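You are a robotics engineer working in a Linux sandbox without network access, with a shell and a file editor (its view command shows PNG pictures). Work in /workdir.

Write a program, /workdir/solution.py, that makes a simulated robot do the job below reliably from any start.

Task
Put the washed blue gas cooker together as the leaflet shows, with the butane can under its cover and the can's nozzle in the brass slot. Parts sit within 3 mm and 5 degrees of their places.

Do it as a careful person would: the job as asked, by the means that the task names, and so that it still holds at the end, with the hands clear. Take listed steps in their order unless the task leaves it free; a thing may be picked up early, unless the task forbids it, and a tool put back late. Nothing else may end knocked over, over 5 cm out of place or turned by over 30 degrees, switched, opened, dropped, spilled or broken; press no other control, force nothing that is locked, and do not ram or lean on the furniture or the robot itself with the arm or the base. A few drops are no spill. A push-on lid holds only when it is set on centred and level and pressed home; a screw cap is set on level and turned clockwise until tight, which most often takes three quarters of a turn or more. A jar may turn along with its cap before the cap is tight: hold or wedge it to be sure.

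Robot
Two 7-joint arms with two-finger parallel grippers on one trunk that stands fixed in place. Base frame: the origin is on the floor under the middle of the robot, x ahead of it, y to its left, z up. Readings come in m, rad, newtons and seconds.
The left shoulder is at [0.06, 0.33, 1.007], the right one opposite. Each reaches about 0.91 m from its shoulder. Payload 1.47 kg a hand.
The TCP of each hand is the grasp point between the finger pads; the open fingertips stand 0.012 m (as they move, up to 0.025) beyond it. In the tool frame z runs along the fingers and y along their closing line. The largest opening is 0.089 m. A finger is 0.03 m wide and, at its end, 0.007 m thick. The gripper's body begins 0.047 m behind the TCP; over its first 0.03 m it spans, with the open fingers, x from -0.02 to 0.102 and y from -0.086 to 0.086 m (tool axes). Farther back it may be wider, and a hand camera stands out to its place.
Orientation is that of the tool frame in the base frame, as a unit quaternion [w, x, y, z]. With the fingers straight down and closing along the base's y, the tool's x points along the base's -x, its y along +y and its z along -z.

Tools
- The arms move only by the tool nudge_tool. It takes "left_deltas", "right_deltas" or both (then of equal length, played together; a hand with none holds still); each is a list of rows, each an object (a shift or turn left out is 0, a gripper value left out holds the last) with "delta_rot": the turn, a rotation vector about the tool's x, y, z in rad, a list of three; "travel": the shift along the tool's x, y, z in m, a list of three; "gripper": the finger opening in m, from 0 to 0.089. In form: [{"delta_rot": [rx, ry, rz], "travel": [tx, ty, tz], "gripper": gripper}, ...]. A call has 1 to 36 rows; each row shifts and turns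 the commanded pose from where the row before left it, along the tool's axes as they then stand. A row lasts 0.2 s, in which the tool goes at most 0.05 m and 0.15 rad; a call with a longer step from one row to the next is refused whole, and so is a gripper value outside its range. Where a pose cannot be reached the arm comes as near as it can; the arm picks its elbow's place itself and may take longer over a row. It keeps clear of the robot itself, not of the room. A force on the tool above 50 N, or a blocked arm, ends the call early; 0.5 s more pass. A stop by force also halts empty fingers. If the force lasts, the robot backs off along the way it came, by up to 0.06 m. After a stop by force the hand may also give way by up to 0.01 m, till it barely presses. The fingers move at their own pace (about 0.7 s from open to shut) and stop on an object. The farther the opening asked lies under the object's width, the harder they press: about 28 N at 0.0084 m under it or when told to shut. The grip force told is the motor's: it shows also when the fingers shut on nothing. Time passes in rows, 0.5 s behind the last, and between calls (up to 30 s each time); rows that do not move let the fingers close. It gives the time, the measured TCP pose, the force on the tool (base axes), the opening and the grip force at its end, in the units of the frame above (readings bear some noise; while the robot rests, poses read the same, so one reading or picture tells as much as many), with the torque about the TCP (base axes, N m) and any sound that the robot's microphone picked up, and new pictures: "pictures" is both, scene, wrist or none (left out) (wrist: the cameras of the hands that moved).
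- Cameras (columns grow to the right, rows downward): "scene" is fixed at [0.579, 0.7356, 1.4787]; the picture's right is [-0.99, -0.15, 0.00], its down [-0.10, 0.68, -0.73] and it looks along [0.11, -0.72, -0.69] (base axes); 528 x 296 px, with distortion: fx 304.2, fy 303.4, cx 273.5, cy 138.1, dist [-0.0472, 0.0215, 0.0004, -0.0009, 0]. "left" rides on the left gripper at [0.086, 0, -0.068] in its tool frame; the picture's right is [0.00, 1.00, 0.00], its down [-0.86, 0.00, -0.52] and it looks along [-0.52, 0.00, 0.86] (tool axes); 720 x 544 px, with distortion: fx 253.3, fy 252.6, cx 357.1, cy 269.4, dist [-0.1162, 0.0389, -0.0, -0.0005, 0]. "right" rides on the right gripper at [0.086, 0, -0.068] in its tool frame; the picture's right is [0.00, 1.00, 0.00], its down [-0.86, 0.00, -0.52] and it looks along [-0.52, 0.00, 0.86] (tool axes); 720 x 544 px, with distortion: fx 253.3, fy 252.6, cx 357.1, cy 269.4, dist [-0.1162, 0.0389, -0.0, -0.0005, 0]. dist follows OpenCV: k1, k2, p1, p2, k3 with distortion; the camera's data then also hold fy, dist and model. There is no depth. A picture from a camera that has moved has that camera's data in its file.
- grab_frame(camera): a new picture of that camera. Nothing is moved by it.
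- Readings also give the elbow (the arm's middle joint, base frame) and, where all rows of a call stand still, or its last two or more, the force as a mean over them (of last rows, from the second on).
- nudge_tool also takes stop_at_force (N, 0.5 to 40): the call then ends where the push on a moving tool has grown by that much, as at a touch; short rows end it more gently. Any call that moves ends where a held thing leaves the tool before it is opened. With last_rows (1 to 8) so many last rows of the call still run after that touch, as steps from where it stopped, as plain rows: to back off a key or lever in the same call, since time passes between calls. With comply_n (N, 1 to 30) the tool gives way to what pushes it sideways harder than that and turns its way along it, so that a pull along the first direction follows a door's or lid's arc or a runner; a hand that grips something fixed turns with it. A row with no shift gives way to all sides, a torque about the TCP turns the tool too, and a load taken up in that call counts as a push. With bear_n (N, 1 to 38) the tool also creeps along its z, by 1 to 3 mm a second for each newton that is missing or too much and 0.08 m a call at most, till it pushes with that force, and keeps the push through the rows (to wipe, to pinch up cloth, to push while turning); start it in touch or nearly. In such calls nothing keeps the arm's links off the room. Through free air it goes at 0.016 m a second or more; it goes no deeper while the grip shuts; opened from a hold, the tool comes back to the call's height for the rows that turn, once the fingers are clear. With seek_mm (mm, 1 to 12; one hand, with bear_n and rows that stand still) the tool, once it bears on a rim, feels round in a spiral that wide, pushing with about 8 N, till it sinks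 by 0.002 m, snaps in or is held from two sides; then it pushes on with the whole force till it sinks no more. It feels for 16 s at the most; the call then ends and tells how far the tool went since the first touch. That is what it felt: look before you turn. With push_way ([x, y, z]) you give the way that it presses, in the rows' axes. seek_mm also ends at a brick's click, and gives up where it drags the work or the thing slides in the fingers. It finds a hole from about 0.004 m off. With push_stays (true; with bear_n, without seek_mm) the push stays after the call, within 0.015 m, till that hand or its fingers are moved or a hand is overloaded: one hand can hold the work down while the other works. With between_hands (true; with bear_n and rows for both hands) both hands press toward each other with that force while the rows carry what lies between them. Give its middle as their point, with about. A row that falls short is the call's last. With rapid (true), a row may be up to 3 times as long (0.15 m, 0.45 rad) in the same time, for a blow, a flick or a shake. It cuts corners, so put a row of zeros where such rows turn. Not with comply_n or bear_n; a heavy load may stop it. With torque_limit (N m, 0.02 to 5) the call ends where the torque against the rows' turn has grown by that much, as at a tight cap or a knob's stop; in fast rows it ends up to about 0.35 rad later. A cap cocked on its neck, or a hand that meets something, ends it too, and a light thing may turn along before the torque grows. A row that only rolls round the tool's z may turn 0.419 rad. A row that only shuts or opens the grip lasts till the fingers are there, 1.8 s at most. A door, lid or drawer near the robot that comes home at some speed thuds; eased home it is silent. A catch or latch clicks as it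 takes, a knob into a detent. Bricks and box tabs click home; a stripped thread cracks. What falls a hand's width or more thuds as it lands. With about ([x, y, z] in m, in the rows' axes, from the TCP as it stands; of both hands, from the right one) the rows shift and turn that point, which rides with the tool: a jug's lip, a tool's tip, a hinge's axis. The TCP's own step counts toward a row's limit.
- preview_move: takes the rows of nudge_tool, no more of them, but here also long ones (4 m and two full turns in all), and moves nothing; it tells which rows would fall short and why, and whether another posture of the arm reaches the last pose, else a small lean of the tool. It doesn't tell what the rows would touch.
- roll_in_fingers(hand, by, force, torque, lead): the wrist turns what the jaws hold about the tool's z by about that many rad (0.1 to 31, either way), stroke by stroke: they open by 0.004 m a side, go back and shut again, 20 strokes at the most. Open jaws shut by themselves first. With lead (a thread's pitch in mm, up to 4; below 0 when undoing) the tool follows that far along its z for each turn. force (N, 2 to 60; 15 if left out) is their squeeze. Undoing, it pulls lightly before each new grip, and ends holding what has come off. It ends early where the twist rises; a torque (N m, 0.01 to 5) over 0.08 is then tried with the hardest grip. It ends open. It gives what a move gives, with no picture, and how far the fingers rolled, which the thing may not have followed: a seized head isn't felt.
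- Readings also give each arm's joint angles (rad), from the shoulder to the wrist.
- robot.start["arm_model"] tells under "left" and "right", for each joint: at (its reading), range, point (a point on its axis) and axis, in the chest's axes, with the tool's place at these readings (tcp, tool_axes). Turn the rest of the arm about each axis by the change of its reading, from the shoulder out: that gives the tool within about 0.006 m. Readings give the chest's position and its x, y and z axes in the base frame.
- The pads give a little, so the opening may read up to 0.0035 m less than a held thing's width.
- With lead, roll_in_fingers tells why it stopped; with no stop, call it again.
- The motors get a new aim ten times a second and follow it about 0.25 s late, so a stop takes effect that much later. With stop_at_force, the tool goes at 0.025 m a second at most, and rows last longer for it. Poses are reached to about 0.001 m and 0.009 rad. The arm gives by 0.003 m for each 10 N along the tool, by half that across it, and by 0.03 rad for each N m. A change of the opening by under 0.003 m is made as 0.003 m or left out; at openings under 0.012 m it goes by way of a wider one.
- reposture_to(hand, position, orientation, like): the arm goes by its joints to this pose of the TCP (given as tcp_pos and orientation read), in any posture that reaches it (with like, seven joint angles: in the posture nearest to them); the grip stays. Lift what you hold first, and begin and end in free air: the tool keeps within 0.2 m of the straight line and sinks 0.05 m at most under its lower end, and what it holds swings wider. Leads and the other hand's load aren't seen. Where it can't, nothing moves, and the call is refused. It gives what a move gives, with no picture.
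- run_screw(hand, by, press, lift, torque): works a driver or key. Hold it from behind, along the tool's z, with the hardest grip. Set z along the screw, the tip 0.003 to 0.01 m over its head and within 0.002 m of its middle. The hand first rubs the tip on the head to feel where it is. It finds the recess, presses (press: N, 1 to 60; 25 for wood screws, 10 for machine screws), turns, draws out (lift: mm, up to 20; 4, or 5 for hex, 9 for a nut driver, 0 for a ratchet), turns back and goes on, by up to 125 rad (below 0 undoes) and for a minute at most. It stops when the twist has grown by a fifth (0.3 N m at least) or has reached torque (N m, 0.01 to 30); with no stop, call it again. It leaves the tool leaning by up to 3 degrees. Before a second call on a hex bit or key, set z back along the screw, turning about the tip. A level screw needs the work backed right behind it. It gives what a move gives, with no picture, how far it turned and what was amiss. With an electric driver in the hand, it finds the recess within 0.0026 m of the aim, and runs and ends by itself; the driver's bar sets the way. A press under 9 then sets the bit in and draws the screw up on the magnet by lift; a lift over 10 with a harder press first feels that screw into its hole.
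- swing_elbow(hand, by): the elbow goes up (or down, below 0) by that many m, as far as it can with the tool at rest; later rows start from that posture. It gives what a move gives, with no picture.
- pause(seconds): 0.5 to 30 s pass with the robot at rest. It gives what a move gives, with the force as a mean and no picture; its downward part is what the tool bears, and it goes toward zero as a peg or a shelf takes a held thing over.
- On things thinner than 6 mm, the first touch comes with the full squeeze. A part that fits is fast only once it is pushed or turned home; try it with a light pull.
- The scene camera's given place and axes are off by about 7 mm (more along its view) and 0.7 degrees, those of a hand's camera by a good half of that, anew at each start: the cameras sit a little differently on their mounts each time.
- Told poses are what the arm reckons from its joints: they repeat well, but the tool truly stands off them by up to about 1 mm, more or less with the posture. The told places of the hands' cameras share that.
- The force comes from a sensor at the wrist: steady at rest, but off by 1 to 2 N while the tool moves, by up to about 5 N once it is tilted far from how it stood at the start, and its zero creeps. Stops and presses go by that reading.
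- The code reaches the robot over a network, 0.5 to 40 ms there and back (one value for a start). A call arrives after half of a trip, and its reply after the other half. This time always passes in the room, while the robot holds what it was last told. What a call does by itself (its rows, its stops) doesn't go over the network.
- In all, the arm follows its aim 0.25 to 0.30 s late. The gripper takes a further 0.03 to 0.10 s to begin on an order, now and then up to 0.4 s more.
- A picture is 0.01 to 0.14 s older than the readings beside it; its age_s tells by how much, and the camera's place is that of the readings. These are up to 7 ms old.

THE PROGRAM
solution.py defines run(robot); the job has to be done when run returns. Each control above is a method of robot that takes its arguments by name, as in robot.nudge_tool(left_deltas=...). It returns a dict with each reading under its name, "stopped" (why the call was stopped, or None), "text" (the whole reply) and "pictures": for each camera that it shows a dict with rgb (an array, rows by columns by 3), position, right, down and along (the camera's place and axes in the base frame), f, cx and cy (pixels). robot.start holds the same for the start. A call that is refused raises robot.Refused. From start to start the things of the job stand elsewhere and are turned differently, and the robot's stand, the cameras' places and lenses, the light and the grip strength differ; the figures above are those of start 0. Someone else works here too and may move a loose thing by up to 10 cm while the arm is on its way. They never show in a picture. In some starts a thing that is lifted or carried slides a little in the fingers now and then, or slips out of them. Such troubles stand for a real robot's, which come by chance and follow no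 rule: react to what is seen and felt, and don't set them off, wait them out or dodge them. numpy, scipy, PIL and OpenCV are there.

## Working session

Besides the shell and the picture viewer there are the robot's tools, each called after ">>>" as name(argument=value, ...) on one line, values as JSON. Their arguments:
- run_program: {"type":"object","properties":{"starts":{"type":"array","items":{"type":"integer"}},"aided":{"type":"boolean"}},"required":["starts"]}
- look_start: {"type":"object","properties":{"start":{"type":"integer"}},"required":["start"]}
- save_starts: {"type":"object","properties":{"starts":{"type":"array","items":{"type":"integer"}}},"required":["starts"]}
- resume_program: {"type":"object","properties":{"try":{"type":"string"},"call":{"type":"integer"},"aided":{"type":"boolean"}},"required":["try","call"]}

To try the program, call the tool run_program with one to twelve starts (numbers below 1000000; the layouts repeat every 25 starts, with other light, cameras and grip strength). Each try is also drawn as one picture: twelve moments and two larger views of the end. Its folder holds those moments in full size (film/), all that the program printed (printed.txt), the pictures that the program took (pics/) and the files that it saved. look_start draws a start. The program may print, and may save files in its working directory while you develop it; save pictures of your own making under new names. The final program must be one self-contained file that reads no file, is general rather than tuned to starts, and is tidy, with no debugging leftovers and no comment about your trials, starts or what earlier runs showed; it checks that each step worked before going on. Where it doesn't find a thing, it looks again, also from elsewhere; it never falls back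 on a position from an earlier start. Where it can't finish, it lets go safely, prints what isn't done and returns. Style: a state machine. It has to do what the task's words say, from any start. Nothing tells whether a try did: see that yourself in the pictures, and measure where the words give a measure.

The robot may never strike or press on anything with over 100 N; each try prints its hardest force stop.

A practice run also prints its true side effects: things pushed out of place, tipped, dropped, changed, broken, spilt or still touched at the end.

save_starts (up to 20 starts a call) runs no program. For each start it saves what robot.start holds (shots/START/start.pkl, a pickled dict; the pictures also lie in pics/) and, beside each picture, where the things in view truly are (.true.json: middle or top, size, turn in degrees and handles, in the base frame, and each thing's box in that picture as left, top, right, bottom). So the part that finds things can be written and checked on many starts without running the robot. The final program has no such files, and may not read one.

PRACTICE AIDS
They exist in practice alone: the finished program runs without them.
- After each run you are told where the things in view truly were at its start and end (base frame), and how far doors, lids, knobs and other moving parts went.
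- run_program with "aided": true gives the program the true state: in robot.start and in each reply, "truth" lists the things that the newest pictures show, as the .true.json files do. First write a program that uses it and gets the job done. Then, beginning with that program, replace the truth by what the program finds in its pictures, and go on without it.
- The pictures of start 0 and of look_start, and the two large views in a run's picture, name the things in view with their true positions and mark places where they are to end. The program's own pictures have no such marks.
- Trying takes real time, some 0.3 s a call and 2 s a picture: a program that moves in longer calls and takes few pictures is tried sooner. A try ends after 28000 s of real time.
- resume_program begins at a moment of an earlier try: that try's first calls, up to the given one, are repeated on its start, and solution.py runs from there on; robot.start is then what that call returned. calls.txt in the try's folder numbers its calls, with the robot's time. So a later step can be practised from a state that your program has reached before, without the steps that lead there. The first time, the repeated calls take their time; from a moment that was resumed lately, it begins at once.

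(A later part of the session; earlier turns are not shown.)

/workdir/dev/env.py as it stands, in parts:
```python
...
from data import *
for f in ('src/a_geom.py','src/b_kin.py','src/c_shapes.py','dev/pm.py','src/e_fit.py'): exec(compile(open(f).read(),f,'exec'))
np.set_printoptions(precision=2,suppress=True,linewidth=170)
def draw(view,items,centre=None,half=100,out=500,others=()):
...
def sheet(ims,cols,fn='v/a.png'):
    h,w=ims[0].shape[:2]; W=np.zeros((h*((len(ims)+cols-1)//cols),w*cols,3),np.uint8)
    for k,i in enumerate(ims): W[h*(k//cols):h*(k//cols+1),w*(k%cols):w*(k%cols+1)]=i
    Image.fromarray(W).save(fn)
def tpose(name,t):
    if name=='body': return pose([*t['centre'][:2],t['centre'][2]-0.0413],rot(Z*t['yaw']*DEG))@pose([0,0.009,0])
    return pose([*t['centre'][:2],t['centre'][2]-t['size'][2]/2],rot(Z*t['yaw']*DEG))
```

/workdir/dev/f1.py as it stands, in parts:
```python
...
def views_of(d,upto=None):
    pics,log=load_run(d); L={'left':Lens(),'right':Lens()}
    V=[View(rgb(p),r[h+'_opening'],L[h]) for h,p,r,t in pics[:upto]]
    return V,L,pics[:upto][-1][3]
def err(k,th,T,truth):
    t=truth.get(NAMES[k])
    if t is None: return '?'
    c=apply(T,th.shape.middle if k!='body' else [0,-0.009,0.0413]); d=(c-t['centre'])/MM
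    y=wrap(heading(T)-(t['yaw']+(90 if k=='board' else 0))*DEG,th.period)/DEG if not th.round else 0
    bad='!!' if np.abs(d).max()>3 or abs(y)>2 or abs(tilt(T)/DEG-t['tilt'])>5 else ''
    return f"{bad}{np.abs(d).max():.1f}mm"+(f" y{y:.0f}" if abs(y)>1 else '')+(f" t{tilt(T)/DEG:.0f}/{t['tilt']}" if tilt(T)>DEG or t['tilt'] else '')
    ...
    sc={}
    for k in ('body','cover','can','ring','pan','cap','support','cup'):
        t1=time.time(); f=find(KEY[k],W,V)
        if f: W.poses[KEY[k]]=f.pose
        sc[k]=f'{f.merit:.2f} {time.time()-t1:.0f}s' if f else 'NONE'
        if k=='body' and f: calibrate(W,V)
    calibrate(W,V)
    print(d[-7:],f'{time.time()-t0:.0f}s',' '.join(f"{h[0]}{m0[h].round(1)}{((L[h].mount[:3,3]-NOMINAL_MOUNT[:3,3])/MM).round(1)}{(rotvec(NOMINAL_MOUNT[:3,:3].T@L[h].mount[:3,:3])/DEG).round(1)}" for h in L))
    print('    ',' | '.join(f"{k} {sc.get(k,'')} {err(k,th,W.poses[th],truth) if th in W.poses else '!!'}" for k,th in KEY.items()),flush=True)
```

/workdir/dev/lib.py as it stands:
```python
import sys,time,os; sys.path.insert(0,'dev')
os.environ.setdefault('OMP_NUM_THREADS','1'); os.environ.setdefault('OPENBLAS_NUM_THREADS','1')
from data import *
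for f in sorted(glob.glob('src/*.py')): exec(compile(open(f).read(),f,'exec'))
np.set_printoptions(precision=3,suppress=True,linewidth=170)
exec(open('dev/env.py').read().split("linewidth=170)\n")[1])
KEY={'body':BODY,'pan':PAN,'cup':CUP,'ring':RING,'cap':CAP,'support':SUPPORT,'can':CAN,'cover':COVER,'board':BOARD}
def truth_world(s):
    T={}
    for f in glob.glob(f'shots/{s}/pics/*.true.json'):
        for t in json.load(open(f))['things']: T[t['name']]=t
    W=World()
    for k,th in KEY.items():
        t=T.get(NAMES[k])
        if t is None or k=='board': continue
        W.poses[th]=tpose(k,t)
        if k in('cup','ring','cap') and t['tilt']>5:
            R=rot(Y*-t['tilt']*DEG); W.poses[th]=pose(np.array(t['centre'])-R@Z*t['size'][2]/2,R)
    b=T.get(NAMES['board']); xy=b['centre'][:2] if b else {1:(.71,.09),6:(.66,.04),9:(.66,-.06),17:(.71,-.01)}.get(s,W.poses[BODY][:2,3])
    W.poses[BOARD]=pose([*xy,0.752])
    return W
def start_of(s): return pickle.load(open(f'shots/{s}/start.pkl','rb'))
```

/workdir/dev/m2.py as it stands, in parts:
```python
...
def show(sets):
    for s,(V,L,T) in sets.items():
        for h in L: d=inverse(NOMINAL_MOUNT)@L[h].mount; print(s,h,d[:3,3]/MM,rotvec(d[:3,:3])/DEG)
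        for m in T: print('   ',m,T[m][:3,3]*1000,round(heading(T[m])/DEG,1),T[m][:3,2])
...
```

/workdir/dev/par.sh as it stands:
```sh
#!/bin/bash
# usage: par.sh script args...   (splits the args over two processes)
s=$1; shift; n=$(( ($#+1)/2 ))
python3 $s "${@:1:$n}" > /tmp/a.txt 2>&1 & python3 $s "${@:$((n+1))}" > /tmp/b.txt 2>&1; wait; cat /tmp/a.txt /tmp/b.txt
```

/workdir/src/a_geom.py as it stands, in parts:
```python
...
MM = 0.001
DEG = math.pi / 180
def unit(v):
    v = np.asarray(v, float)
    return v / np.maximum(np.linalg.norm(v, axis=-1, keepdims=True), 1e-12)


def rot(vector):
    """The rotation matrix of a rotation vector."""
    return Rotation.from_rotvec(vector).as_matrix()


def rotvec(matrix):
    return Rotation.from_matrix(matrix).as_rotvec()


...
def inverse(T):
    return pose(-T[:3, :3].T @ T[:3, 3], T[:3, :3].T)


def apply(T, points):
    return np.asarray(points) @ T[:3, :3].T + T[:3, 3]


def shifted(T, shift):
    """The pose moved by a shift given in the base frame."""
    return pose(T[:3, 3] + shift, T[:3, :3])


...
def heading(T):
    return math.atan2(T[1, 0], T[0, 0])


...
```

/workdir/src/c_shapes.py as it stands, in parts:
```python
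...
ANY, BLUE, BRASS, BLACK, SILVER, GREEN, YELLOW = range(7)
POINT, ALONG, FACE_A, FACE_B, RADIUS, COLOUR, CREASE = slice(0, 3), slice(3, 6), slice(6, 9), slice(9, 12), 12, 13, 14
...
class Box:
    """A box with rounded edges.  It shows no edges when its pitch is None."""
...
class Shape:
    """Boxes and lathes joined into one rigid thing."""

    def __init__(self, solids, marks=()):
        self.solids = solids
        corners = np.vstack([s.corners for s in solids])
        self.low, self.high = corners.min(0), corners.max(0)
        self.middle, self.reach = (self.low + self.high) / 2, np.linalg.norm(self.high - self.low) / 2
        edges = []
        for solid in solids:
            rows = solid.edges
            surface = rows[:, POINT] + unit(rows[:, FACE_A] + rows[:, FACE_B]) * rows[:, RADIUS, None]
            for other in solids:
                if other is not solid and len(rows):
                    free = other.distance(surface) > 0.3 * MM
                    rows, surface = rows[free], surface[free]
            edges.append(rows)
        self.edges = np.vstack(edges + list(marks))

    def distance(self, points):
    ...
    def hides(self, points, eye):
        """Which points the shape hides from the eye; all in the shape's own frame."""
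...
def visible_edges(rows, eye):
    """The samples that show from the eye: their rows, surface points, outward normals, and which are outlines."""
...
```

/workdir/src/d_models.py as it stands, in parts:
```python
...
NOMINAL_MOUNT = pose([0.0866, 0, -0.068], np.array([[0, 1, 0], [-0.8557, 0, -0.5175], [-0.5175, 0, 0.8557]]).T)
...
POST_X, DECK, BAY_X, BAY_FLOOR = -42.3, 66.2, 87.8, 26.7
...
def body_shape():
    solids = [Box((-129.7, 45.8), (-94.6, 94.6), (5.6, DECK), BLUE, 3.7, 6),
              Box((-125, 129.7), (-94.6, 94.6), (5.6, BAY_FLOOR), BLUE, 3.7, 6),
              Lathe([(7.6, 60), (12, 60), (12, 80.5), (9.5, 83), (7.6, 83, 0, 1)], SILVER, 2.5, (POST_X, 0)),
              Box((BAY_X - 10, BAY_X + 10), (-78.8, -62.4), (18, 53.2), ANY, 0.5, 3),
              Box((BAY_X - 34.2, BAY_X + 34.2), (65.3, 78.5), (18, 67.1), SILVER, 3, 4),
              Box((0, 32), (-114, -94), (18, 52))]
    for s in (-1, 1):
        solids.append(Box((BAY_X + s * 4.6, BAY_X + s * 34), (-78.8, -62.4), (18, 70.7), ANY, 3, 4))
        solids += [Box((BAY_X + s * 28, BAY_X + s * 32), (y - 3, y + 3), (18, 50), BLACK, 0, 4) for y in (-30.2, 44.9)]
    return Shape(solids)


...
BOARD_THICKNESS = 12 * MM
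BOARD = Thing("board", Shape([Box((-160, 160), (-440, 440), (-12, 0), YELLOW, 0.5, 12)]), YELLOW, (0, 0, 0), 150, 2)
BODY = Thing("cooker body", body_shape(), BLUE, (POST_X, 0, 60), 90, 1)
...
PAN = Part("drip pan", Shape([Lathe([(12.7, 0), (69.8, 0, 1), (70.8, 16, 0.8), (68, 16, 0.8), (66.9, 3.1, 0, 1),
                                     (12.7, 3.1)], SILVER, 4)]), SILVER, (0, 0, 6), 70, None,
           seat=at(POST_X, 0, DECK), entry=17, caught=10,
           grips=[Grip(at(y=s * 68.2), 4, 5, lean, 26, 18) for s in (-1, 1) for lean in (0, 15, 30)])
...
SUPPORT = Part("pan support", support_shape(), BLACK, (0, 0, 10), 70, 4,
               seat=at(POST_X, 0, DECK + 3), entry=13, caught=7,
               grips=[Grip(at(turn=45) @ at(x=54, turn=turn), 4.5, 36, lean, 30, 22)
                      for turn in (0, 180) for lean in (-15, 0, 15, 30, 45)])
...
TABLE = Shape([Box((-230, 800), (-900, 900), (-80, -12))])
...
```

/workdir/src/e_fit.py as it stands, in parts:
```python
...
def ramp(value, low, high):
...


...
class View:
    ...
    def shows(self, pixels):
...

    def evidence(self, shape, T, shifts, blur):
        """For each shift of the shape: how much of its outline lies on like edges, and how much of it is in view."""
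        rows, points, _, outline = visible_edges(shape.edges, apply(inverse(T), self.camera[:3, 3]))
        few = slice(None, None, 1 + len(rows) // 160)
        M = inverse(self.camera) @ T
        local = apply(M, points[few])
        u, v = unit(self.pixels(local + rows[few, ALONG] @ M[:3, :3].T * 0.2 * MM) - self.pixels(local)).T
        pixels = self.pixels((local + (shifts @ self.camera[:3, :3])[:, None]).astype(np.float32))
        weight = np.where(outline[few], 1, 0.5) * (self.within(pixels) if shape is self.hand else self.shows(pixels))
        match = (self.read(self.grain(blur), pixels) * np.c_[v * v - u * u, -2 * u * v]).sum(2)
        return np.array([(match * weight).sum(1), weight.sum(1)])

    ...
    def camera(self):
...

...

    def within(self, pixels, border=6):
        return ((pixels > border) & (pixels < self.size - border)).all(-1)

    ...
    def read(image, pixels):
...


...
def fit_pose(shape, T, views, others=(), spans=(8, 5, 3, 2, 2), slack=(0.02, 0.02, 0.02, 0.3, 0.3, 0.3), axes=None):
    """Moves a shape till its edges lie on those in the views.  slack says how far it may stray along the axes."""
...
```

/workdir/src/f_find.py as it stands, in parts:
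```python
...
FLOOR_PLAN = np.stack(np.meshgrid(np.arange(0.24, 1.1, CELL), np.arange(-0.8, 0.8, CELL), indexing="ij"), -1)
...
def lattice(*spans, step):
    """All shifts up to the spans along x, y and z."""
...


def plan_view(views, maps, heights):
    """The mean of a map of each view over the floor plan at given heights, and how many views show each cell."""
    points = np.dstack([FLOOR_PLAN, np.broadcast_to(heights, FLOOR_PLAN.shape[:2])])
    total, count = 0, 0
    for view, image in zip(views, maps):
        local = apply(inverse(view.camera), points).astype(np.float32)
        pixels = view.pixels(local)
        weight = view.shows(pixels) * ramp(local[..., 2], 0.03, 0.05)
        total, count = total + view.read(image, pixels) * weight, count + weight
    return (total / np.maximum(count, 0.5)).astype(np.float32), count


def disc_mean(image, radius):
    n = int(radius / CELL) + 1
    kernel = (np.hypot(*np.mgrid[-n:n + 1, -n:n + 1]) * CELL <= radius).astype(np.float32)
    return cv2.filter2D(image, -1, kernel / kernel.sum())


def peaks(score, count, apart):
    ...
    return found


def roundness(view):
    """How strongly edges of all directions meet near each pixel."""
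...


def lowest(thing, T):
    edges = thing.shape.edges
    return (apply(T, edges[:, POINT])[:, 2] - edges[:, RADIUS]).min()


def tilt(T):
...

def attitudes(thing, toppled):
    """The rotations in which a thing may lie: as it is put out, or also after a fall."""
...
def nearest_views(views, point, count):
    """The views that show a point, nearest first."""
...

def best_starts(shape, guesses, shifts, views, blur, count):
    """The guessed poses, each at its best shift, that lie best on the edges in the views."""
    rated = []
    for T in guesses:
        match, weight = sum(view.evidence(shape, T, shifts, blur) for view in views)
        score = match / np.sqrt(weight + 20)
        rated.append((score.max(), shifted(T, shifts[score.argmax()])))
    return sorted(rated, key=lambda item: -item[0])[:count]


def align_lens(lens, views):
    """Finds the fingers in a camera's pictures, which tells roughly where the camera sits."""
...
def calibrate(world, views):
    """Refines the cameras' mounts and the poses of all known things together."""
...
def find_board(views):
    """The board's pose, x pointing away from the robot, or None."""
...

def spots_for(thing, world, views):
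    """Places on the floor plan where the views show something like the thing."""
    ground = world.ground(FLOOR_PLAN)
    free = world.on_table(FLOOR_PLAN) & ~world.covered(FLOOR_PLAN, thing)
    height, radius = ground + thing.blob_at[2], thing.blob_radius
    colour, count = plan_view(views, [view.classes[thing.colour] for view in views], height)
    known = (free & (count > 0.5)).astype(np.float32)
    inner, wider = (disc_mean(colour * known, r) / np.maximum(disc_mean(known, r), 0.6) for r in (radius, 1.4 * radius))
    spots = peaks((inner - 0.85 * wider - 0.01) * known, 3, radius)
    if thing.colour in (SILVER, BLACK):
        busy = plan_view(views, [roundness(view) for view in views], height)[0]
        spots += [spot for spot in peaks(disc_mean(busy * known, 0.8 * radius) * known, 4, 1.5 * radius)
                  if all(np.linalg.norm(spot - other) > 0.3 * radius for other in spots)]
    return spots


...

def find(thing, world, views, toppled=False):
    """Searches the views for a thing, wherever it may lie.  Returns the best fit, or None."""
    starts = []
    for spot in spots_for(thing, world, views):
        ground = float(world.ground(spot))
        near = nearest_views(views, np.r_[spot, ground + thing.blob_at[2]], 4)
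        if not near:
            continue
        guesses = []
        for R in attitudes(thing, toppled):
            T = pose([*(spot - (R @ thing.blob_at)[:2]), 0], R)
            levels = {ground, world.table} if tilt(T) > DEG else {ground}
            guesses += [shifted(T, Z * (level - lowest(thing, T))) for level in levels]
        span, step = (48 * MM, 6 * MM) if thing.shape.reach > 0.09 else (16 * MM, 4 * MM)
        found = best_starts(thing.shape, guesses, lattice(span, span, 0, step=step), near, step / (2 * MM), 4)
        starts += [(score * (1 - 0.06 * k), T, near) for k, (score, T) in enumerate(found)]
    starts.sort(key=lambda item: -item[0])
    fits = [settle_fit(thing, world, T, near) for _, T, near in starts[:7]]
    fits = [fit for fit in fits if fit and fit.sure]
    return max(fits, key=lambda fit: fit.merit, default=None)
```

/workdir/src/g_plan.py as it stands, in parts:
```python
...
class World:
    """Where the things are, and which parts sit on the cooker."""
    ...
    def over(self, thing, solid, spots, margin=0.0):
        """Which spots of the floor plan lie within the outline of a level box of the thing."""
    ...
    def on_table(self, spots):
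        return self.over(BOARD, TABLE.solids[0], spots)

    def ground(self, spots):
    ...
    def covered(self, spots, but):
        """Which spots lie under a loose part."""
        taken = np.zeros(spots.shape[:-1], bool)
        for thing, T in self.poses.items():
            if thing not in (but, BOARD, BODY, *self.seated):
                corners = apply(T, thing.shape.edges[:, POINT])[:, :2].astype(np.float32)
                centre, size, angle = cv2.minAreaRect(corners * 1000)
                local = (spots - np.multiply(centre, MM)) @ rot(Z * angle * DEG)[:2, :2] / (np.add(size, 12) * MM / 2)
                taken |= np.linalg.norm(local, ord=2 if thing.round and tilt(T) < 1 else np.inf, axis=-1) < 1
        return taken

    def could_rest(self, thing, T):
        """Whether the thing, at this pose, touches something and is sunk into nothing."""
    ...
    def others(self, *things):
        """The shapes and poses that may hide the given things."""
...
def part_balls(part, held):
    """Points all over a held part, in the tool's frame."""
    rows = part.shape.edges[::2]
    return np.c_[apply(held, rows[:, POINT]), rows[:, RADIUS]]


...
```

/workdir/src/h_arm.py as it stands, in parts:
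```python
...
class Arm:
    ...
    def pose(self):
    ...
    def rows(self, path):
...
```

```bash
cd /workdir && python3 - <<'E'
def sub(fn,a,b,cnt=1):
    s=open(fn).read(); assert s.count(a)>=1,(fn,a); open(fn,'w').write(s.replace(a,b))
sub('src/c_shapes.py','''    """Boxes and lathes joined into one rigid thing."""

    def __init__(self, solids, marks=()):''','''    """Boxes and lathes joined into one rigid thing.  Its skin is a cloud of points on its edges and round sides."""

    def __init__(self, solids):''')
sub('src/c_shapes.py','''        self.edges = np.vstack(edges + list(marks))
''','''        self.edges = rows = np.vstack(edges)
        outward = unit(rows[:, FACE_A] + rows[:, FACE_B])
        rims, rods = outward.any(1), rows[~outward.any(1)][::6]
        self.skin = np.vstack([(rows[:, POINT] + outward * rows[:, RADIUS, None])[rims],
                               *(rods[:, POINT] + rot(Z * k * 30 * DEG)[0] * rods[:, RADIUS, None] for k in range(12))])
''')
sub('src/g_plan.py','''    rows = part.shape.edges[::2]
    return np.c_[apply(held, rows[:, POINT]), rows[:, RADIUS]]''','''    points = apply(held, part.shape.skin[::2])
    return np.c_[points, np.zeros(len(points))]''')
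sub('src/g_plan.py',"apply(T, thing.shape.edges[:, POINT])[:, :2]","apply(T, thing.shape.skin)[:, :2]")
sub('src/f_find.py','''    edges = thing.shape.edges
    return (apply(T, edges[:, POINT])[:, 2] - edges[:, RADIUS]).min()''','''    return apply(T, thing.shape.skin)[:, 2].min()''')
sub('src/f_find.py','''    known = (free & (count > 0.5)).astype(np.float32)
    inner, wider = (disc_mean(colour * known, r) / np.maximum(disc_mean(known, r), 0.6) for r in (radius, 1.4 * radius))
    spots = peaks((inner - 0.85 * wider - 0.01) * known, 3, radius)
''','''    if thing.colour == BLACK:
        floor = cv2.morphologyEx(colour, cv2.MORPH_OPEN, np.ones((20, 20)))
        free &= cv2.dilate(floor, np.ones((3, 3))) < 0.5
    known = (free & (count > 0.5)).astype(np.float32)
    inner, wider = (disc_mean(colour * known, r) / np.maximum(disc_mean(known, r), 0.6) for r in (radius, 1.4 * radius))
    spots = peaks((inner - 0.9 * wider - 0.01) * known, 3, 1.3 * radius)
''')
sub('src/g_plan.py','''        return self.over(BOARD, TABLE.solids[0], spots)
''','''        return self.over(BOARD, BOARD.shape.solids[0], spots, 0.15) & self.over(BOARD, TABLE.solids[0], spots)
''')
E
dev/par.sh dev/f1.py runs/010_start*
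```

```text
start25 20s l[-1.  -6.   8.5][-0.9 -4.8  8.4][-0.1 -0.2  0.7] r[-0.5 -3.5  1.5][-0.4 -2.7  1.1][ 0.2 -0.2  0.2]
     body 0.51 3s 0.7mm | pan 0.78 1s 0.6mm | cup 0.74 2s 0.9mm t36/35 | ring 0.79 2s 1.0mm t2/0 | cap 0.85 3s 0.4mm | support 0.84 3s 0.7mm | can 0.85 1s 0.9mm | cover 0.76 1s 1.0mm | board  2.4mm
start26 15s l[ 4.  -1.5 -4.5][ 3.7 -0.6 -5.3][ 0.4 -0.3  0.3] r[-5.5  1.   2.5][-6.   1.4  2. ][ 0.3 -0.1  0.2]
     body 0.55 2s 1.3mm | pan 0.70 1s 1.3mm | cup NONE !! | ring 0.75 1s 0.9mm t2/0 | cap 0.71 2s 1.7mm t14/11 | support 0.83 2s 0.5mm | can 0.60 0s 1.0mm | cover 0.64 1s 0.3mm | board  1.2mm
start27 18s l[-2.  -2.  -0.5][-2.1 -2.  -0.6][ 0.1 -0.1 -0.3] r[-2.5  0.  -4.5][-1.7  0.2 -4.1][-0.4 -0.1 -0.1]
     body NONE !! | pan 0.66 1s 0.9mm t1/0 | cup 0.58 2s !!2.3mm t23/0 | ring 0.80 2s 0.4mm t2/0 | cap 0.74 2s 0.5mm t2/0 | support 0.59 3s 0.8mm | can 0.73 0s 0.6mm | cover 0.59 1s 1.5mm | board  1.4mm
start28 18s l[ 4.  -2.5 -3. ][ 4.3 -1.5 -3.4][ 0.2 -0.2  0.5] r[ 3.5 -1.5 -6. ][ 3.6 -1.2 -6. ][-0.1 -0.   0.1]
     body 0.66 3s 1.0mm | pan 0.67 1s 1.0mm | cup 0.71 2s 1.7mm | ring 0.84 2s 1.5mm t3/0 | cap 0.81 2s 2.3mm t28/29 | support 0.68 2s 1.1mm | can 0.80 0s 1.1mm | cover 0.73 1s 1.1mm | board  1.5mm
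start29 16s l[-2. -1.  6.][-1.5 -0.9  5.9][-0.4 -0.2 -0.1] r[-2.5  3.   1. ][-2.5  2.2  1.6][-0.2  0.3 -0.1]
     body 0.42 2s !!83.2mm y-180 | pan 0.62 1s 1.4mm | cup 0.69 2s 2.0mm | ring 0.76 2s 2.0mm t1/0 | cap 0.78 2s 1.9mm t2/0 | support NONE !! | can 0.83 0s 0.9mm | cover 0.70 1s 0.4mm | board  0.7mm
start30 19s l[-2.5  1.5  1. ][-2.   1.1  0.9][-0.1 -0.1 -0.4] r[2.5 2.5 0.5][2.5 2.5 0.7][-0.  -0.   0.1]
     body 0.40 3s !!5.7mm | pan 0.72 1s 0.8mm | cup 0.73 2s 0.9mm | ring 0.71 2s 0.8mm t2/0 | cap 0.87 3s 1.1mm t1/0 | support 0.76 3s 0.2mm | can 0.71 0s 0.3mm | cover 0.75 1s 1.0mm | board  0.9mm
start31 18s l[-1.5  2.5 -6.5][-1.3  2.5 -7. ][ 0.  -0.2 -0.3] r[-8.5 -1.  10. ][-8.4 -1.4 10.2][-0.1  0.1 -0.3]
     body 0.67 2s 1.7mm | pan 0.75 1s 2.1mm | cup 0.73 3s 1.4mm | ring 0.88 2s 1.7mm t2/0 | cap 0.85 3s 1.5mm | support 0.84 3s 1.1mm | can 0.81 0s 1.1mm | cover 0.79 1s 1.3mm | board  1.1mm
start32 18s l[-1. -2.  0.][-0.6 -2.1  0.1][-0.3  0.1  0.1] r[ 0.  -0.5 -6. ][ 0.3 -0.4 -5.5][-0.1  0.1  0.1]
     body 0.71 2s 0.5mm | pan 0.73 1s 0.6mm | cup 0.73 2s 0.9mm t60/59 | ring 0.88 2s 1.4mm t2/0 | cap 0.90 3s 1.5mm | support 0.82 3s 0.6mm | can 0.81 0s 0.6mm | cover 0.76 1s 0.2mm | board  1.4mm
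start33 17s l[1.  2.5 0.5][ 1.1  0.6 -0.2][ 0.1  0.7 -0.2] r[-5.  -0.5  4.5][-5.  -1.   5.2][-0.2  0.3 -0.2]
     body 0.56 2s 0.9mm | pan 0.67 1s 1.0mm | cup 0.69 2s 0.9mm t2/0 | ring 0.66 2s 1.1mm t2/0 | cap 0.74 2s 1.9mm t2/0 | support 0.77 2s 1.2mm | can 0.80 0s 1.3mm | cover 0.65 1s 1.6mm | board  0.8mm
start34 17s l[1. 0. 0.][ 1.5 -0.6  0.9][-0.3  0.2 -0.1] r[ 1.5  1.5 -6.5][ 1.4  2.  -6.7][ 0.  -0.2 -0.2]
     body 0.74 2s 1.1mm | pan 0.70 1s 1.5mm | cup 0.72 2s 0.7mm | ring 0.62 2s 1.8mm t26/24 | cap 0.83 2s 2.0mm t3/0 | support 0.84 2s 1.4mm | can 0.82 0s 1.5mm | cover 0.63 1s 1.8mm | board  0.9mm
start35 18s l[ 4.  -3.5  1.5][ 4.8 -3.8  2.1][-0.3  0.4  0.5] r[ 5. -1. -5.][ 5.2 -0.8 -4.9][-0.1 -0.  -0.2]
     body 0.65 2s 0.4mm | pan 0.74 1s 1.9mm | cup 0.74 2s 1.6mm t34/34 | ring 0.82 2s 1.1mm t2/0 | cap 0.83 3s 2.0mm | support 0.77 3s 0.6mm | can 0.73 0s 0.6mm | cover 0.64 1s 1.4mm | board  0.4mm
start36 19s l[-2.5 -0.5  1. ][-2.3  0.1  1. ][ 0.1 -0.2  0.2] r[-2.   2.5 -1.5][-1.7  2.3 -1.3][-0.  0.  0.]
     body 0.43 3s 0.7mm | pan 0.63 1s 2.3mm | cup 0.54 3s 2.5mm t2/0 | ring 0.85 2s 1.9mm t3/0 | cap 0.77 3s 2.3mm t4/0 | support 0.73 2s 0.9mm | can 0.78 0s 1.4mm | cover 0.69 1s 0.8mm | board  2.5mm
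```

```bash
cd /workdir && cat > dev/f2.py <<'E'
exec(open('dev/f1.py').read().split("if __name__")[0])
ims=[]
for a in sys.argv[1:]:
    d,k=a.split(':'); V,L,truth=views_of(glob.glob(f'runs/010_start{d}')[0] if '/' not in d else d,8)
    for h in L: align_lens(L[h],[v for v in V if v.lens is L[h]])
    W=World(); W.poses[BOARD]=find_board(V)
    if k!='body':
        for j in ('body','cover','pan','can','ring','cap'):
            if j!=k: W.poses[KEY[j]]=fit_pose(KEY[j].shape,tpose(j,truth[NAMES[j]]),V).pose
        calibrate(W,V)
    th=KEY[k]; t=truth[NAMES[k]]; T=tpose(k,t); print(a,apply(T,th.blob_at),t['tilt'],np.array(spots_for(th,W,V)).round(3).tolist())
    near=nearest_views(V,np.array(t['centre']),4)
    f=fit_pose(th.shape,T,near,W.others(th)); print('  from truth',len(near),round(f.score,2),f.seen,err(k,th,f.pose,truth),W.could_rest(th,f.pose),best_starts(th.shape,[f.pose],np.zeros((1,3)),near,3 if th.shape.reach>.09 else 2,1)[0][0].round(1))
    ims+=[draw(v,[(th.shape,f.pose)],out=380) for v in near]+[np.zeros((380,380,3),np.uint8)]*(4-len(near))
    sf=settle_fit
    def settle_fit(th,W,T,v):
        f=sf(th,W,T,v); print('   start',T[:3,3],round(heading(T)/DEG),round(tilt(T)/DEG),best_starts(th.shape,[T],np.zeros((1,3)),v,3 if th.shape.reach>.09 else 2,1)[0][0].round(1),f and (round(float(f.score),2),float(f.seen),err(k,th,f.pose,truth))); return f
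    find(th,W,V); settle_fit=sf
sheet(ims,4)
E
python3 dev/f2.py 27:body 29:body 26:cup 27:cup 29:support
```

```text
27:body [ 0.511 -0.045  0.812] 2 [[0.604, -0.472], [0.5, -0.036], [0.616, -0.02]]
  from truth 4 0.57 1173.0 0.8mm t2/2 False 6.5
   start [ 0.554 -0.048  0.745] -8 0 4.9 None
   start [ 0.554 -0.048  0.745] 0 0 3.0 (0.32, 1165.0, '!!3.1mm y4 t2/2')
   start [ 0.464 -0.042  0.745] 172 0 3.2 None
   start [ 0.547 -0.059  0.745] -15 0 3.0 (0.21, 1164.0, '!!9.1mm y-9 t3/2')
   start [ 0.55  -0.436  0.745] 97 0 1.9 (0.19, 832.5, '!!375.3mm y102 t5/2')
   start [ 0.55  -0.05   0.745] 172 0 1.8 (0.2, 1163.0, '!!18.9mm y179 t4/2')
   start [ 0.514 -0.478  0.745] -173 0 1.9 (0.16, 658.0, '!!407.5mm y-167 t4/2')
29:body [ 0.669 -0.034  0.812] 0 [[0.676, -0.032], [0.692, -0.424], [0.64, 0.08]]
  from truth 4 0.68 1155.0 1.4mm False 6.5
   start [0.67  0.01  0.745] 90 0 5.0 None
   start [0.676 0.01  0.745] 82 0 3.8 (0.3, 1147.5, '!!4.8mm y-4')
   start [ 0.67  -0.08   0.745] -90 0 3.1 (0.43, 1009.5, '!!83.9mm y-179 t1/0')
   start [0.664 0.004 0.745] 97 0 2.8 (0.24, 1182.5, '!!6.3mm y8 t1/0')
   start [ 0.664 -0.004  0.745] -98 0 2.0 (0.14, 1033.0, '!!22.4mm y174 t5/0')
   start [0.61  0.152 0.745] 97 0 2.0 (0.12, 1103.5, '!!141.7mm y11 t4/0')
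   start [ 0.704 -0.49   0.745] -90 0 1.4 (0.13, 465.0, '!!497.6mm y-177 t5/0')
26:cup [0.53  0.398 0.763] 59 [[1.008, 0.328], [0.492, 0.672], [1.004, -0.488], [0.728, -0.18], [0.932, 0.12], [0.9, 0.072], [0.988, 0.356]]
  from truth 4 0.41 650.0 !!3.7mm t9/59 True 3.3
   start [0.959 0.134 0.756] -150 60 4.9 (0.35, 548.5, '!!417.2mm t57/59')
   start [0.949 0.137 0.752] -120 45 4.7 (0.34, 576.5, '!!416.1mm t43/59')
   start [0.958 0.128 0.752] 180 45 4.7 (0.34, 530.5, '!!421.3mm t46/59')
   start [ 0.744 -0.208  0.768] 90 60 2.7 (0.26, 609.0, '!!595.7mm t59/59')
   start [0.95  0.139 0.756] -120 60 4.7 (0.35, 579.5, '!!416.9mm t60/59')
   start [ 0.739 -0.155  0.764] -60 45 3.7 (0.28, 579.5, '!!562.1mm t45/59')
   start [ 0.744 -0.152  0.768] -90 60 3.0 (0.28, 543.0, '!!561.0mm t60/59')
27:cup [0.451 0.155 0.766] 0 [[0.908, -0.64], [0.904, 0.52], [0.384, 0.504], [0.644, -0.348], [0.448, 0.16], [0.868, -0.116], [0.512, -0.044]]
  from truth 4 0.85 642.5 0.6mm t1/0 True 8.2
   start [0.442 0.16  0.749] -30 30 7.3 (0.63, 635.0, '!!2.5mm t30/0')
   start [0.441 0.156 0.749] 0 30 7.3 (0.64, 622.0, '!!2.9mm t25/0')
   start [0.445 0.162 0.749] -60 30 7.1 (0.63, 638.0, '!!2.5mm t29/0')
   start [0.444 0.156 0.744] 0 15 7.1 (0.63, 631.5, '!!2.6mm t22/0')
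   start [ 0.873 -0.103  0.752] -150 45 4.5 (0.36, 640.0, '!!410.3mm t39/0')
   start [ 0.865 -0.129  0.752] 120 45 4.5 (0.41, 651.0, '!!406.2mm t46/0')
   start [ 0.866 -0.119  0.749] 150 30 4.4 (0.39, 647.5, '!!406.0mm t36/0')
29:support [ 0.78  -0.245  0.762] 0 [[0.692, 0.5], [0.992, 0.508], [0.872, 0.228], [0.56, 0.372], [0.74, 0.1], [0.728, -0.248], [0.98, 0.176]]
  from truth 4 0.85 1150.0 0.8mm True 8.9
   start [ 0.776 -0.242  0.752] 0 0 8.1 (0.85, 1147.0, '0.6mm')
   start [ 0.776 -0.242  0.752] 7 0 7.0 (0.85, 1148.0, '0.6mm')
   start [ 0.776 -0.242  0.752] 82 0 6.9 (0.85, 1149.0, '0.6mm')
   start [ 0.776 -0.242  0.752] 15 0 5.9 (0.52, 1148.0, '!!0.8mm y10')
   start [0.824 0.24  0.74 ] 52 0 1.9 None
   start [0.824 0.234 0.74 ] 45 0 1.9 None
   start [0.692 0.13  0.752] 45 0 2.0 None
```

```bash
cd /workdir && cat > dev/sub.py <<'E'
def sub(fn,a,b):
    s=open(fn).read(); assert s.count(a)==1,(fn,s.count(a),a); open(fn,'w').write(s.replace(a,b))
def between(fn,a,b,new):
    s=open(fn).read(); i=s.index(a); j=s.index(b,i) if b else len(s); open(fn,'w').write(s[:i]+new+s[j:])
E
python3 - <<'E'
exec(open('dev/sub.py').read())
sub('src/d_models.py','''        solids += [Box((BAY_X + s * 28''','''        solids += [Box((x - 5, x + 5), (s * 70, s * 80), (0, 8), BLACK, 0, 12) for x in (-110, 110)]
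        solids += [Box((BAY_X + s * 28''')
sub('src/e_fit.py','''    def evidence(self, shape, T, shifts, blur):
        """For each shift of the shape: how much of its outline lies on like edges, and how much of it is in view."""
        rows, points, _, outline = visible_edges(shape.edges, apply(inverse(T), self.camera[:3, 3]))
        few = slice(None, None, 1 + len(rows) // 160)
''','''    def evidence(self, shape, T, shifts, blur, rough=False):
        """For each shift of the shape: how much of its outline lies on like edges, and how much of it is in view.
        A rough answer also counts edges that the shape itself hides."""
        eye = apply(inverse(T), self.camera[:3, 3])
        rows, points, out, outline = visible_edges(shape.edges, eye)
        few = np.arange(0, len(rows), 1 + len(rows) // (120 if rough else 240))
        if not rough:
            few = few[~shape.hides(points[few] + out[few] * outline[few, None] * 0.4 * MM, eye)]
        if not len(few):
            return np.zeros((2, len(shifts)))
''')
sub('src/f_find.py','''def best_starts(shape, guesses, shifts, views, blur, count):''','''def best_starts(shape, guesses, shifts, views, blur, count, rough=False):''')
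sub('src/f_find.py','view.evidence(shape, T, shifts, blur) for','view.evidence(shape, T, shifts, blur, rough) for')
between('src/f_find.py','def find(thing, world',None,'''def resting_poses(thing, world, spot, toppled):
    """The poses in which the thing could lie at a spot of the floor plan, the plain upright ones first."""
    ground, poses = float(world.ground(spot)), []
    at_edge = world.over(BOARD, BOARD.shape.solids[0], spot, 0.04) > world.over(BOARD, BOARD.shape.solids[0], spot, -0.04)
    for R in attitudes(thing, toppled):
        T = pose([*(spot - (R @ thing.blob_at)[:2]), 0], R)
        levels = (world.table + BOARD_THICKNESS, world.table) if at_edge and thing is not BODY else (ground,)
        poses += [shifted(T, Z * (level - lowest(thing, T))) for level in levels]
    return poses


def find(thing, world, views, toppled=False, spots=None):
    """Searches the views for a thing, at the given spots or wherever it may lie.  Returns the best fit, or None."""
    shape = thing.shape
    span, step = (48 * MM, 6 * MM) if shape.reach > 0.09 else (16 * MM, 4 * MM)
    shifts, leads = lattice(span, span, 0, step=step), []
    for spot in spots_for(thing, world, views) if spots is None else spots:
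        near = nearest_views(views, np.r_[spot, world.ground(spot) + thing.blob_at[2]], 4)
        if near:
            blur = round(float(np.clip(0.6 * step * near[0].scale(np.r_[spot, world.table]), 1.5, 5)))
            guesses = resting_poses(thing, world, spot, toppled)
            starts = best_starts(shape, guesses, shifts, near[:3], blur, 12, rough=True)
            plain = best_starts(shape, guesses[:1], shifts, near[:3], blur, 1, rough=True)
            leads.append((starts[0][0], near, blur, [T for _, T in plain + starts]))
    fits = []
    for _, near, blur, starts in sorted(leads, key=lambda lead: -lead[0])[:3]:
        close = lattice(step, step, step / 2, step=step / 2)
        starts = starts[:1] + [T for _, T in best_starts(shape, starts[1:], close, near, max(blur - 1, 1), 3)]
        fits += [fit for fit in (settle_fit(thing, world, T, near) for T in starts) if fit and fit.sure]
        if any(fit.merit > 0.6 for fit in fits):
            break
    return max(fits, key=lambda fit: fit.merit, default=None)
''')
sub('src/e_fit.py','''    def within(self''','''    def scale(self, point):
        """Pixels to the metre at a point."""
        return self.focal[0] / np.linalg.norm(point - self.camera[:3, 3])

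    def within(self''')
between('src/f_find.py','def spots_for','def settle_fit','''def uncovered(view, things):
    """One where none of the given shapes at their poses can show."""
    mask = np.ones(view.size[::-1], np.float32)
    for shape, T in things:
        local = apply(inverse(view.camera) @ T, shape.skin)
        if local[:, 2].min() > 0.02:
            hull = cv2.convexHull(view.pixels(local).astype(np.int32))
            cv2.polylines(cv2.fillConvexPoly(mask, hull, 0), [hull], True, 0, 9)
    return mask


def spots_for(thing, world, views):
    """Places on the floor plan where the views show something like the thing."""
    radius, height = thing.blob_radius, world.ground(FLOOR_PLAN) + thing.blob_at[2]
    masks = [uncovered(view, world.others(thing, BODY, SUPPORT, PAN, *world.seated)) for view in views]
    colour, count = plan_view(views, [view.classes[thing.colour] for view in views], height, masks)
    free = world.on_table(FLOOR_PLAN) & ~world.covered(FLOOR_PLAN, thing) & (count > 0.5)
    if thing.colour == BLACK:
        free &= cv2.dilate(cv2.morphologyEx(colour, cv2.MORPH_OPEN, np.ones((20, 20))), np.ones((3, 3))) < 0.5
    known = free.astype(np.float32)
    inner, wider = (disc_mean(colour * known, r) / np.maximum(disc_mean(known, r), 0.6) for r in (radius, 1.4 * radius))
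    spots = peaks((inner - 0.9 * wider - 0.01) * known, 3, 1.3 * radius)
    if thing.colour in (SILVER, BLACK):
        busy = plan_view(views, [roundness(view) for view in views], height, masks)[0]
        spots += [spot for spot in peaks(disc_mean(busy * known, 0.8 * radius) * known, 5, 1.5 * radius)
                  if all(np.linalg.norm(spot - other) > 0.3 * radius for other in spots)]
    return spots


''')
between('src/f_find.py','def plan_view','def disc_mean','''def plan_view(views, maps, heights, masks=None):
    """The mean of a map of each view over the floor plan at given heights, and how many views show each cell."""
    points = np.dstack([FLOOR_PLAN, np.broadcast_to(heights, FLOOR_PLAN.shape[:2])])
    total, count = 0, 0
    for k, (view, image) in enumerate(zip(views, maps)):
        local = apply(inverse(view.camera), points).astype(np.float32)
        pixels = view.pixels(local)
        weight = view.shows(pixels) * ramp(local[..., 2], 0.03, 0.05) * (view.read(masks[k], pixels) if masks else 1)
        total, count = total + view.read(image, pixels) * weight, count + weight
    return (total / np.maximum(count, 0.5)).astype(np.float32), count


''')
sub('src/g_plan.py','''        return self.over(BOARD, BOARD.shape.solids[0], spots, 0.15) & self.over(BOARD, TABLE.solids[0], spots)
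''','''        """Which spots lie on the board or on the table close round it, but not at the leaflet."""
        x, y = np.moveaxis((spots - self.poses[BOARD][:2, 3]) @ self.poses[BOARD][:2, :2], -1, 0)
        return (x > -0.23) & (x < np.where(np.abs(y) < 0.33, 0.18, 0.28)) & (np.abs(y) < 0.58)
''')
sub('dev/f1.py',"('body','cover','can','ring','pan','cap','support','cup')","('body','cover','can','pan','support','ring','cap','cup')")
sub('dev/f1.py',"""f'{time.time()-t0:.0f}s',' '.join(f"{h[0]}{m0[h].round(1)}{((L[h].mount[:3,3]-NOMINAL_MOUNT[:3,3])/MM).round(1)}{(rotvec(NOMINAL_MOUNT[:3,:3].T@L[h].mount[:3,:3])/DEG).round(1)}" for h in L))""","f'{time.time()-t0:.0f}s',end='')")
sub('dev/f1.py',"f'{f.merit:.2f} {time.time()-t1:.0f}s'","f'{f.merit:.2f}'")
E
dev/par.sh dev/f1.py runs/010_start*
```

```text
start25 17s     body 0.51 0.7mm | pan 0.78 0.8mm | cup 0.72 0.8mm t34/35 | ring 0.79 1.0mm t2/0 | cap 0.85 0.5mm | support 0.82 0.7mm | can 0.85 0.9mm | cover 0.76 1.0mm | board  2.4mm
start26 18s     body 0.57 1.3mm | pan 0.70 1.4mm | cup 0.77 1.4mm t60/59 | ring 0.75 1.0mm t2/0 | cap 0.71 1.8mm t14/11 | support 0.83 0.5mm | can 0.62 0.9mm | cover 0.63 0.4mm | board  1.2mm
start27 17s     body 0.56 1.0mm t2/2 | pan 0.69 0.9mm | cup 0.81 0.5mm | ring 0.81 0.2mm t3/0 | cap 0.90 0.5mm t1/0 | support 0.77 0.6mm | can 0.80 0.6mm | cover 0.72 0.9mm | board  1.4mm
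start28 16s     body 0.66 0.9mm | pan 0.67 1.0mm t1/0 | cup 0.70 1.7mm | ring 0.83 1.5mm t3/0 | cap 0.79 2.3mm t28/29 | support 0.68 1.1mm | can 0.80 1.1mm | cover 0.62 1.2mm | board  1.5mm
start29 16s     body 0.67 0.9mm | pan 0.67 1.4mm | cup 0.71 2.0mm | ring 0.71 1.9mm t1/0 | cap 0.82 1.8mm t3/0 | support 0.82 0.8mm | can 0.80 0.7mm | cover 0.66 0.4mm | board  0.6mm
start30 17s     body 0.75 0.3mm | pan 0.70 0.7mm | cup 0.73 0.9mm | ring 0.69 0.9mm t2/0 | cap 0.82 1.1mm t1/0 | support 0.76 0.2mm | can 0.77 0.3mm | cover 0.63 1.0mm | board  0.9mm
start31 17s     body 0.68 1.7mm | pan 0.75 2.1mm | cup 0.73 1.4mm | ring 0.87 1.7mm t3/0 | cap 0.85 1.5mm | support 0.84 1.1mm | can 0.80 1.1mm | cover 0.76 1.4mm | board  1.1mm
start32 16s     body 0.71 0.5mm | pan 0.74 0.6mm | cup 0.73 0.9mm t60/59 | ring 0.88 1.4mm t2/0 | cap 0.90 1.5mm | support 0.74 0.6mm | can 0.81 0.6mm | cover 0.76 0.2mm | board  1.4mm
start33 16s     body 0.56 0.9mm | pan 0.67 1.0mm | cup 0.69 0.9mm t2/0 | ring 0.66 1.2mm t2/0 | cap 0.74 1.9mm t2/0 | support 0.77 1.2mm | can 0.79 1.4mm | cover 0.64 1.3mm | board  0.8mm
start34 16s     body 0.73 1.1mm | pan 0.70 1.5mm | cup 0.72 0.7mm | ring 0.62 1.8mm t26/24 | cap 0.86 2.0mm t3/0 | support 0.85 1.4mm | can 0.83 1.5mm | cover 0.61 1.8mm | board  0.9mm
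start35 17s     body 0.65 0.4mm | pan 0.74 1.8mm | cup 0.73 1.6mm t34/34 | ring 0.82 1.1mm t2/0 | cap 0.83 2.0mm | support 0.76 0.6mm | can 0.73 0.6mm | cover 0.61 2.6mm t4/0 | board  0.4mm
start36 18s     body 0.75 0.6mm | pan 0.63 2.1mm t1/0 | cup 0.51 2.0mm | ring 0.84 2.0mm t4/0 | cap 0.82 2.1mm t4/0 | support 0.77 0.6mm | can 0.79 1.3mm | cover 0.73 0.7mm | board  2.5mm
```

```bash
cd /workdir && cat > dev/f3.py <<'E'
exec(open('dev/f1.py').read().split("if __name__")[0])
E={k:[] for k in KEY if k!='board'}
for d in sys.argv[1:]:
    V,L,truth=views_of(d,8)
    for h in L: align_lens(L[h],[v for v in V if v.lens is L[h]])
    W=World()
    for k in E:
        t=truth[NAMES[k]]
        if t['tilt']<3: W.poses[KEY[k]]=fit_pose(KEY[k].shape,tpose(k,t),V).pose
    calibrate(W,V); calibrate(W,V); row=[]
    for k in E:
        if KEY[k] in W.poses:
            e=(apply(W.poses[KEY[k]],[0,-0.009,0.0413] if k=='body' else KEY[k].shape.middle)-truth[NAMES[k]]['centre'])/MM
            e[2]=(W.poses[KEY[k]][2,3]-0.752)/MM; E[k].append(e); row.append(f'{k} {e[2]:.1f}')
    print(d[-2:],*row)
for k in E: print(k,np.mean(E[k],0).round(1),np.std(E[k],0).round(1))
E
dev/par.sh dev/f3.py runs/010_start*
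```

```text
25 body -0.4 pan -0.5 ring 0.6 cap -0.0 support -0.5 can -0.0 cover -0.7
26 body -0.2 pan -0.9 ring 0.1 support -0.1 can 0.5 cover -0.2
27 body 1.0 pan 1.1 cup 0.5 ring -0.3 cap 0.5 support 0.1 can 0.0 cover -0.4
28 body -1.3 pan -1.0 cup -1.7 ring -1.7 support -0.3 can -0.2 cover -0.1
29 body 0.4 pan 0.0 cup -0.3 ring -0.1 cap -1.3 support -0.1 can 0.3 cover -0.2
30 body -0.7 pan -0.7 cup -0.9 ring -1.1 cap -1.1 support -0.6 can -0.6 cover -1.0
body [-0.  -0.4 -0.2] [0.6 0.5 0.7]
pan [ 0.1  0.2 -0.3] [0.8 0.7 0.7]
cup [-0.5  0.3 -0.6] [1.  0.4 0.8]
ring [-0.1  0.4 -0.4] [0.9 0.8 0.8]
cap [-0.2  0.6 -0.5] [0.8 0.5 0.7]
support [-0.2 -0.  -0.2] [0.5 0.6 0.3]
can [-0.2  0.1  0. ] [0.6 0.4 0.3]
cover [-0.2 -0.1 -0.4] [0.6 0.5 0.3]
31 body -0.1 pan -0.3 cup -0.4 ring -0.5 cap -1.3 support 0.4 can 0.6 cover 1.0
32 body 0.2 pan -0.0 ring -0.6 cap -0.5 support 0.1 can 0.0 cover -0.1
33 body 0.6 pan 0.4 cup 1.0 ring 0.7 cap 0.8 support 0.8 can 0.9 cover -2.5
34 body -0.4 pan -0.6 cup -0.4 cap -2.0 support 0.5 can 0.9 cover 0.3
35 body -0.7 pan -0.9 ring -1.2 cap -1.5 support -0.9 can -0.7 cover -1.6
36 body -0.1 pan -0.2 cup 0.3 ring -2.0 cap -2.2 support -0.0 can 0.9 cover 0.5
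body [ 0.3 -0.5 -0.1] [0.3 0.7 0.4]
pan [-0.1 -0.9 -0.3] [1.1 1.  0.4]
cup [ 0.5 -1.2  0.1] [0.5 0.6 0.6]
ring [ 0.2 -0.3 -0.7] [0.8 1.4 0.9]
cap [ 0.3 -0.2 -1.1] [1.4 1.5 1. ]
support [ 0.1 -0.3  0.2] [0.8 0.6 0.6]
can [-0.  -0.3  0.4] [0.8 0.6 0.6]
cover [-0.1 -0.8 -0.4] [1.3 0.9 1.2]
```

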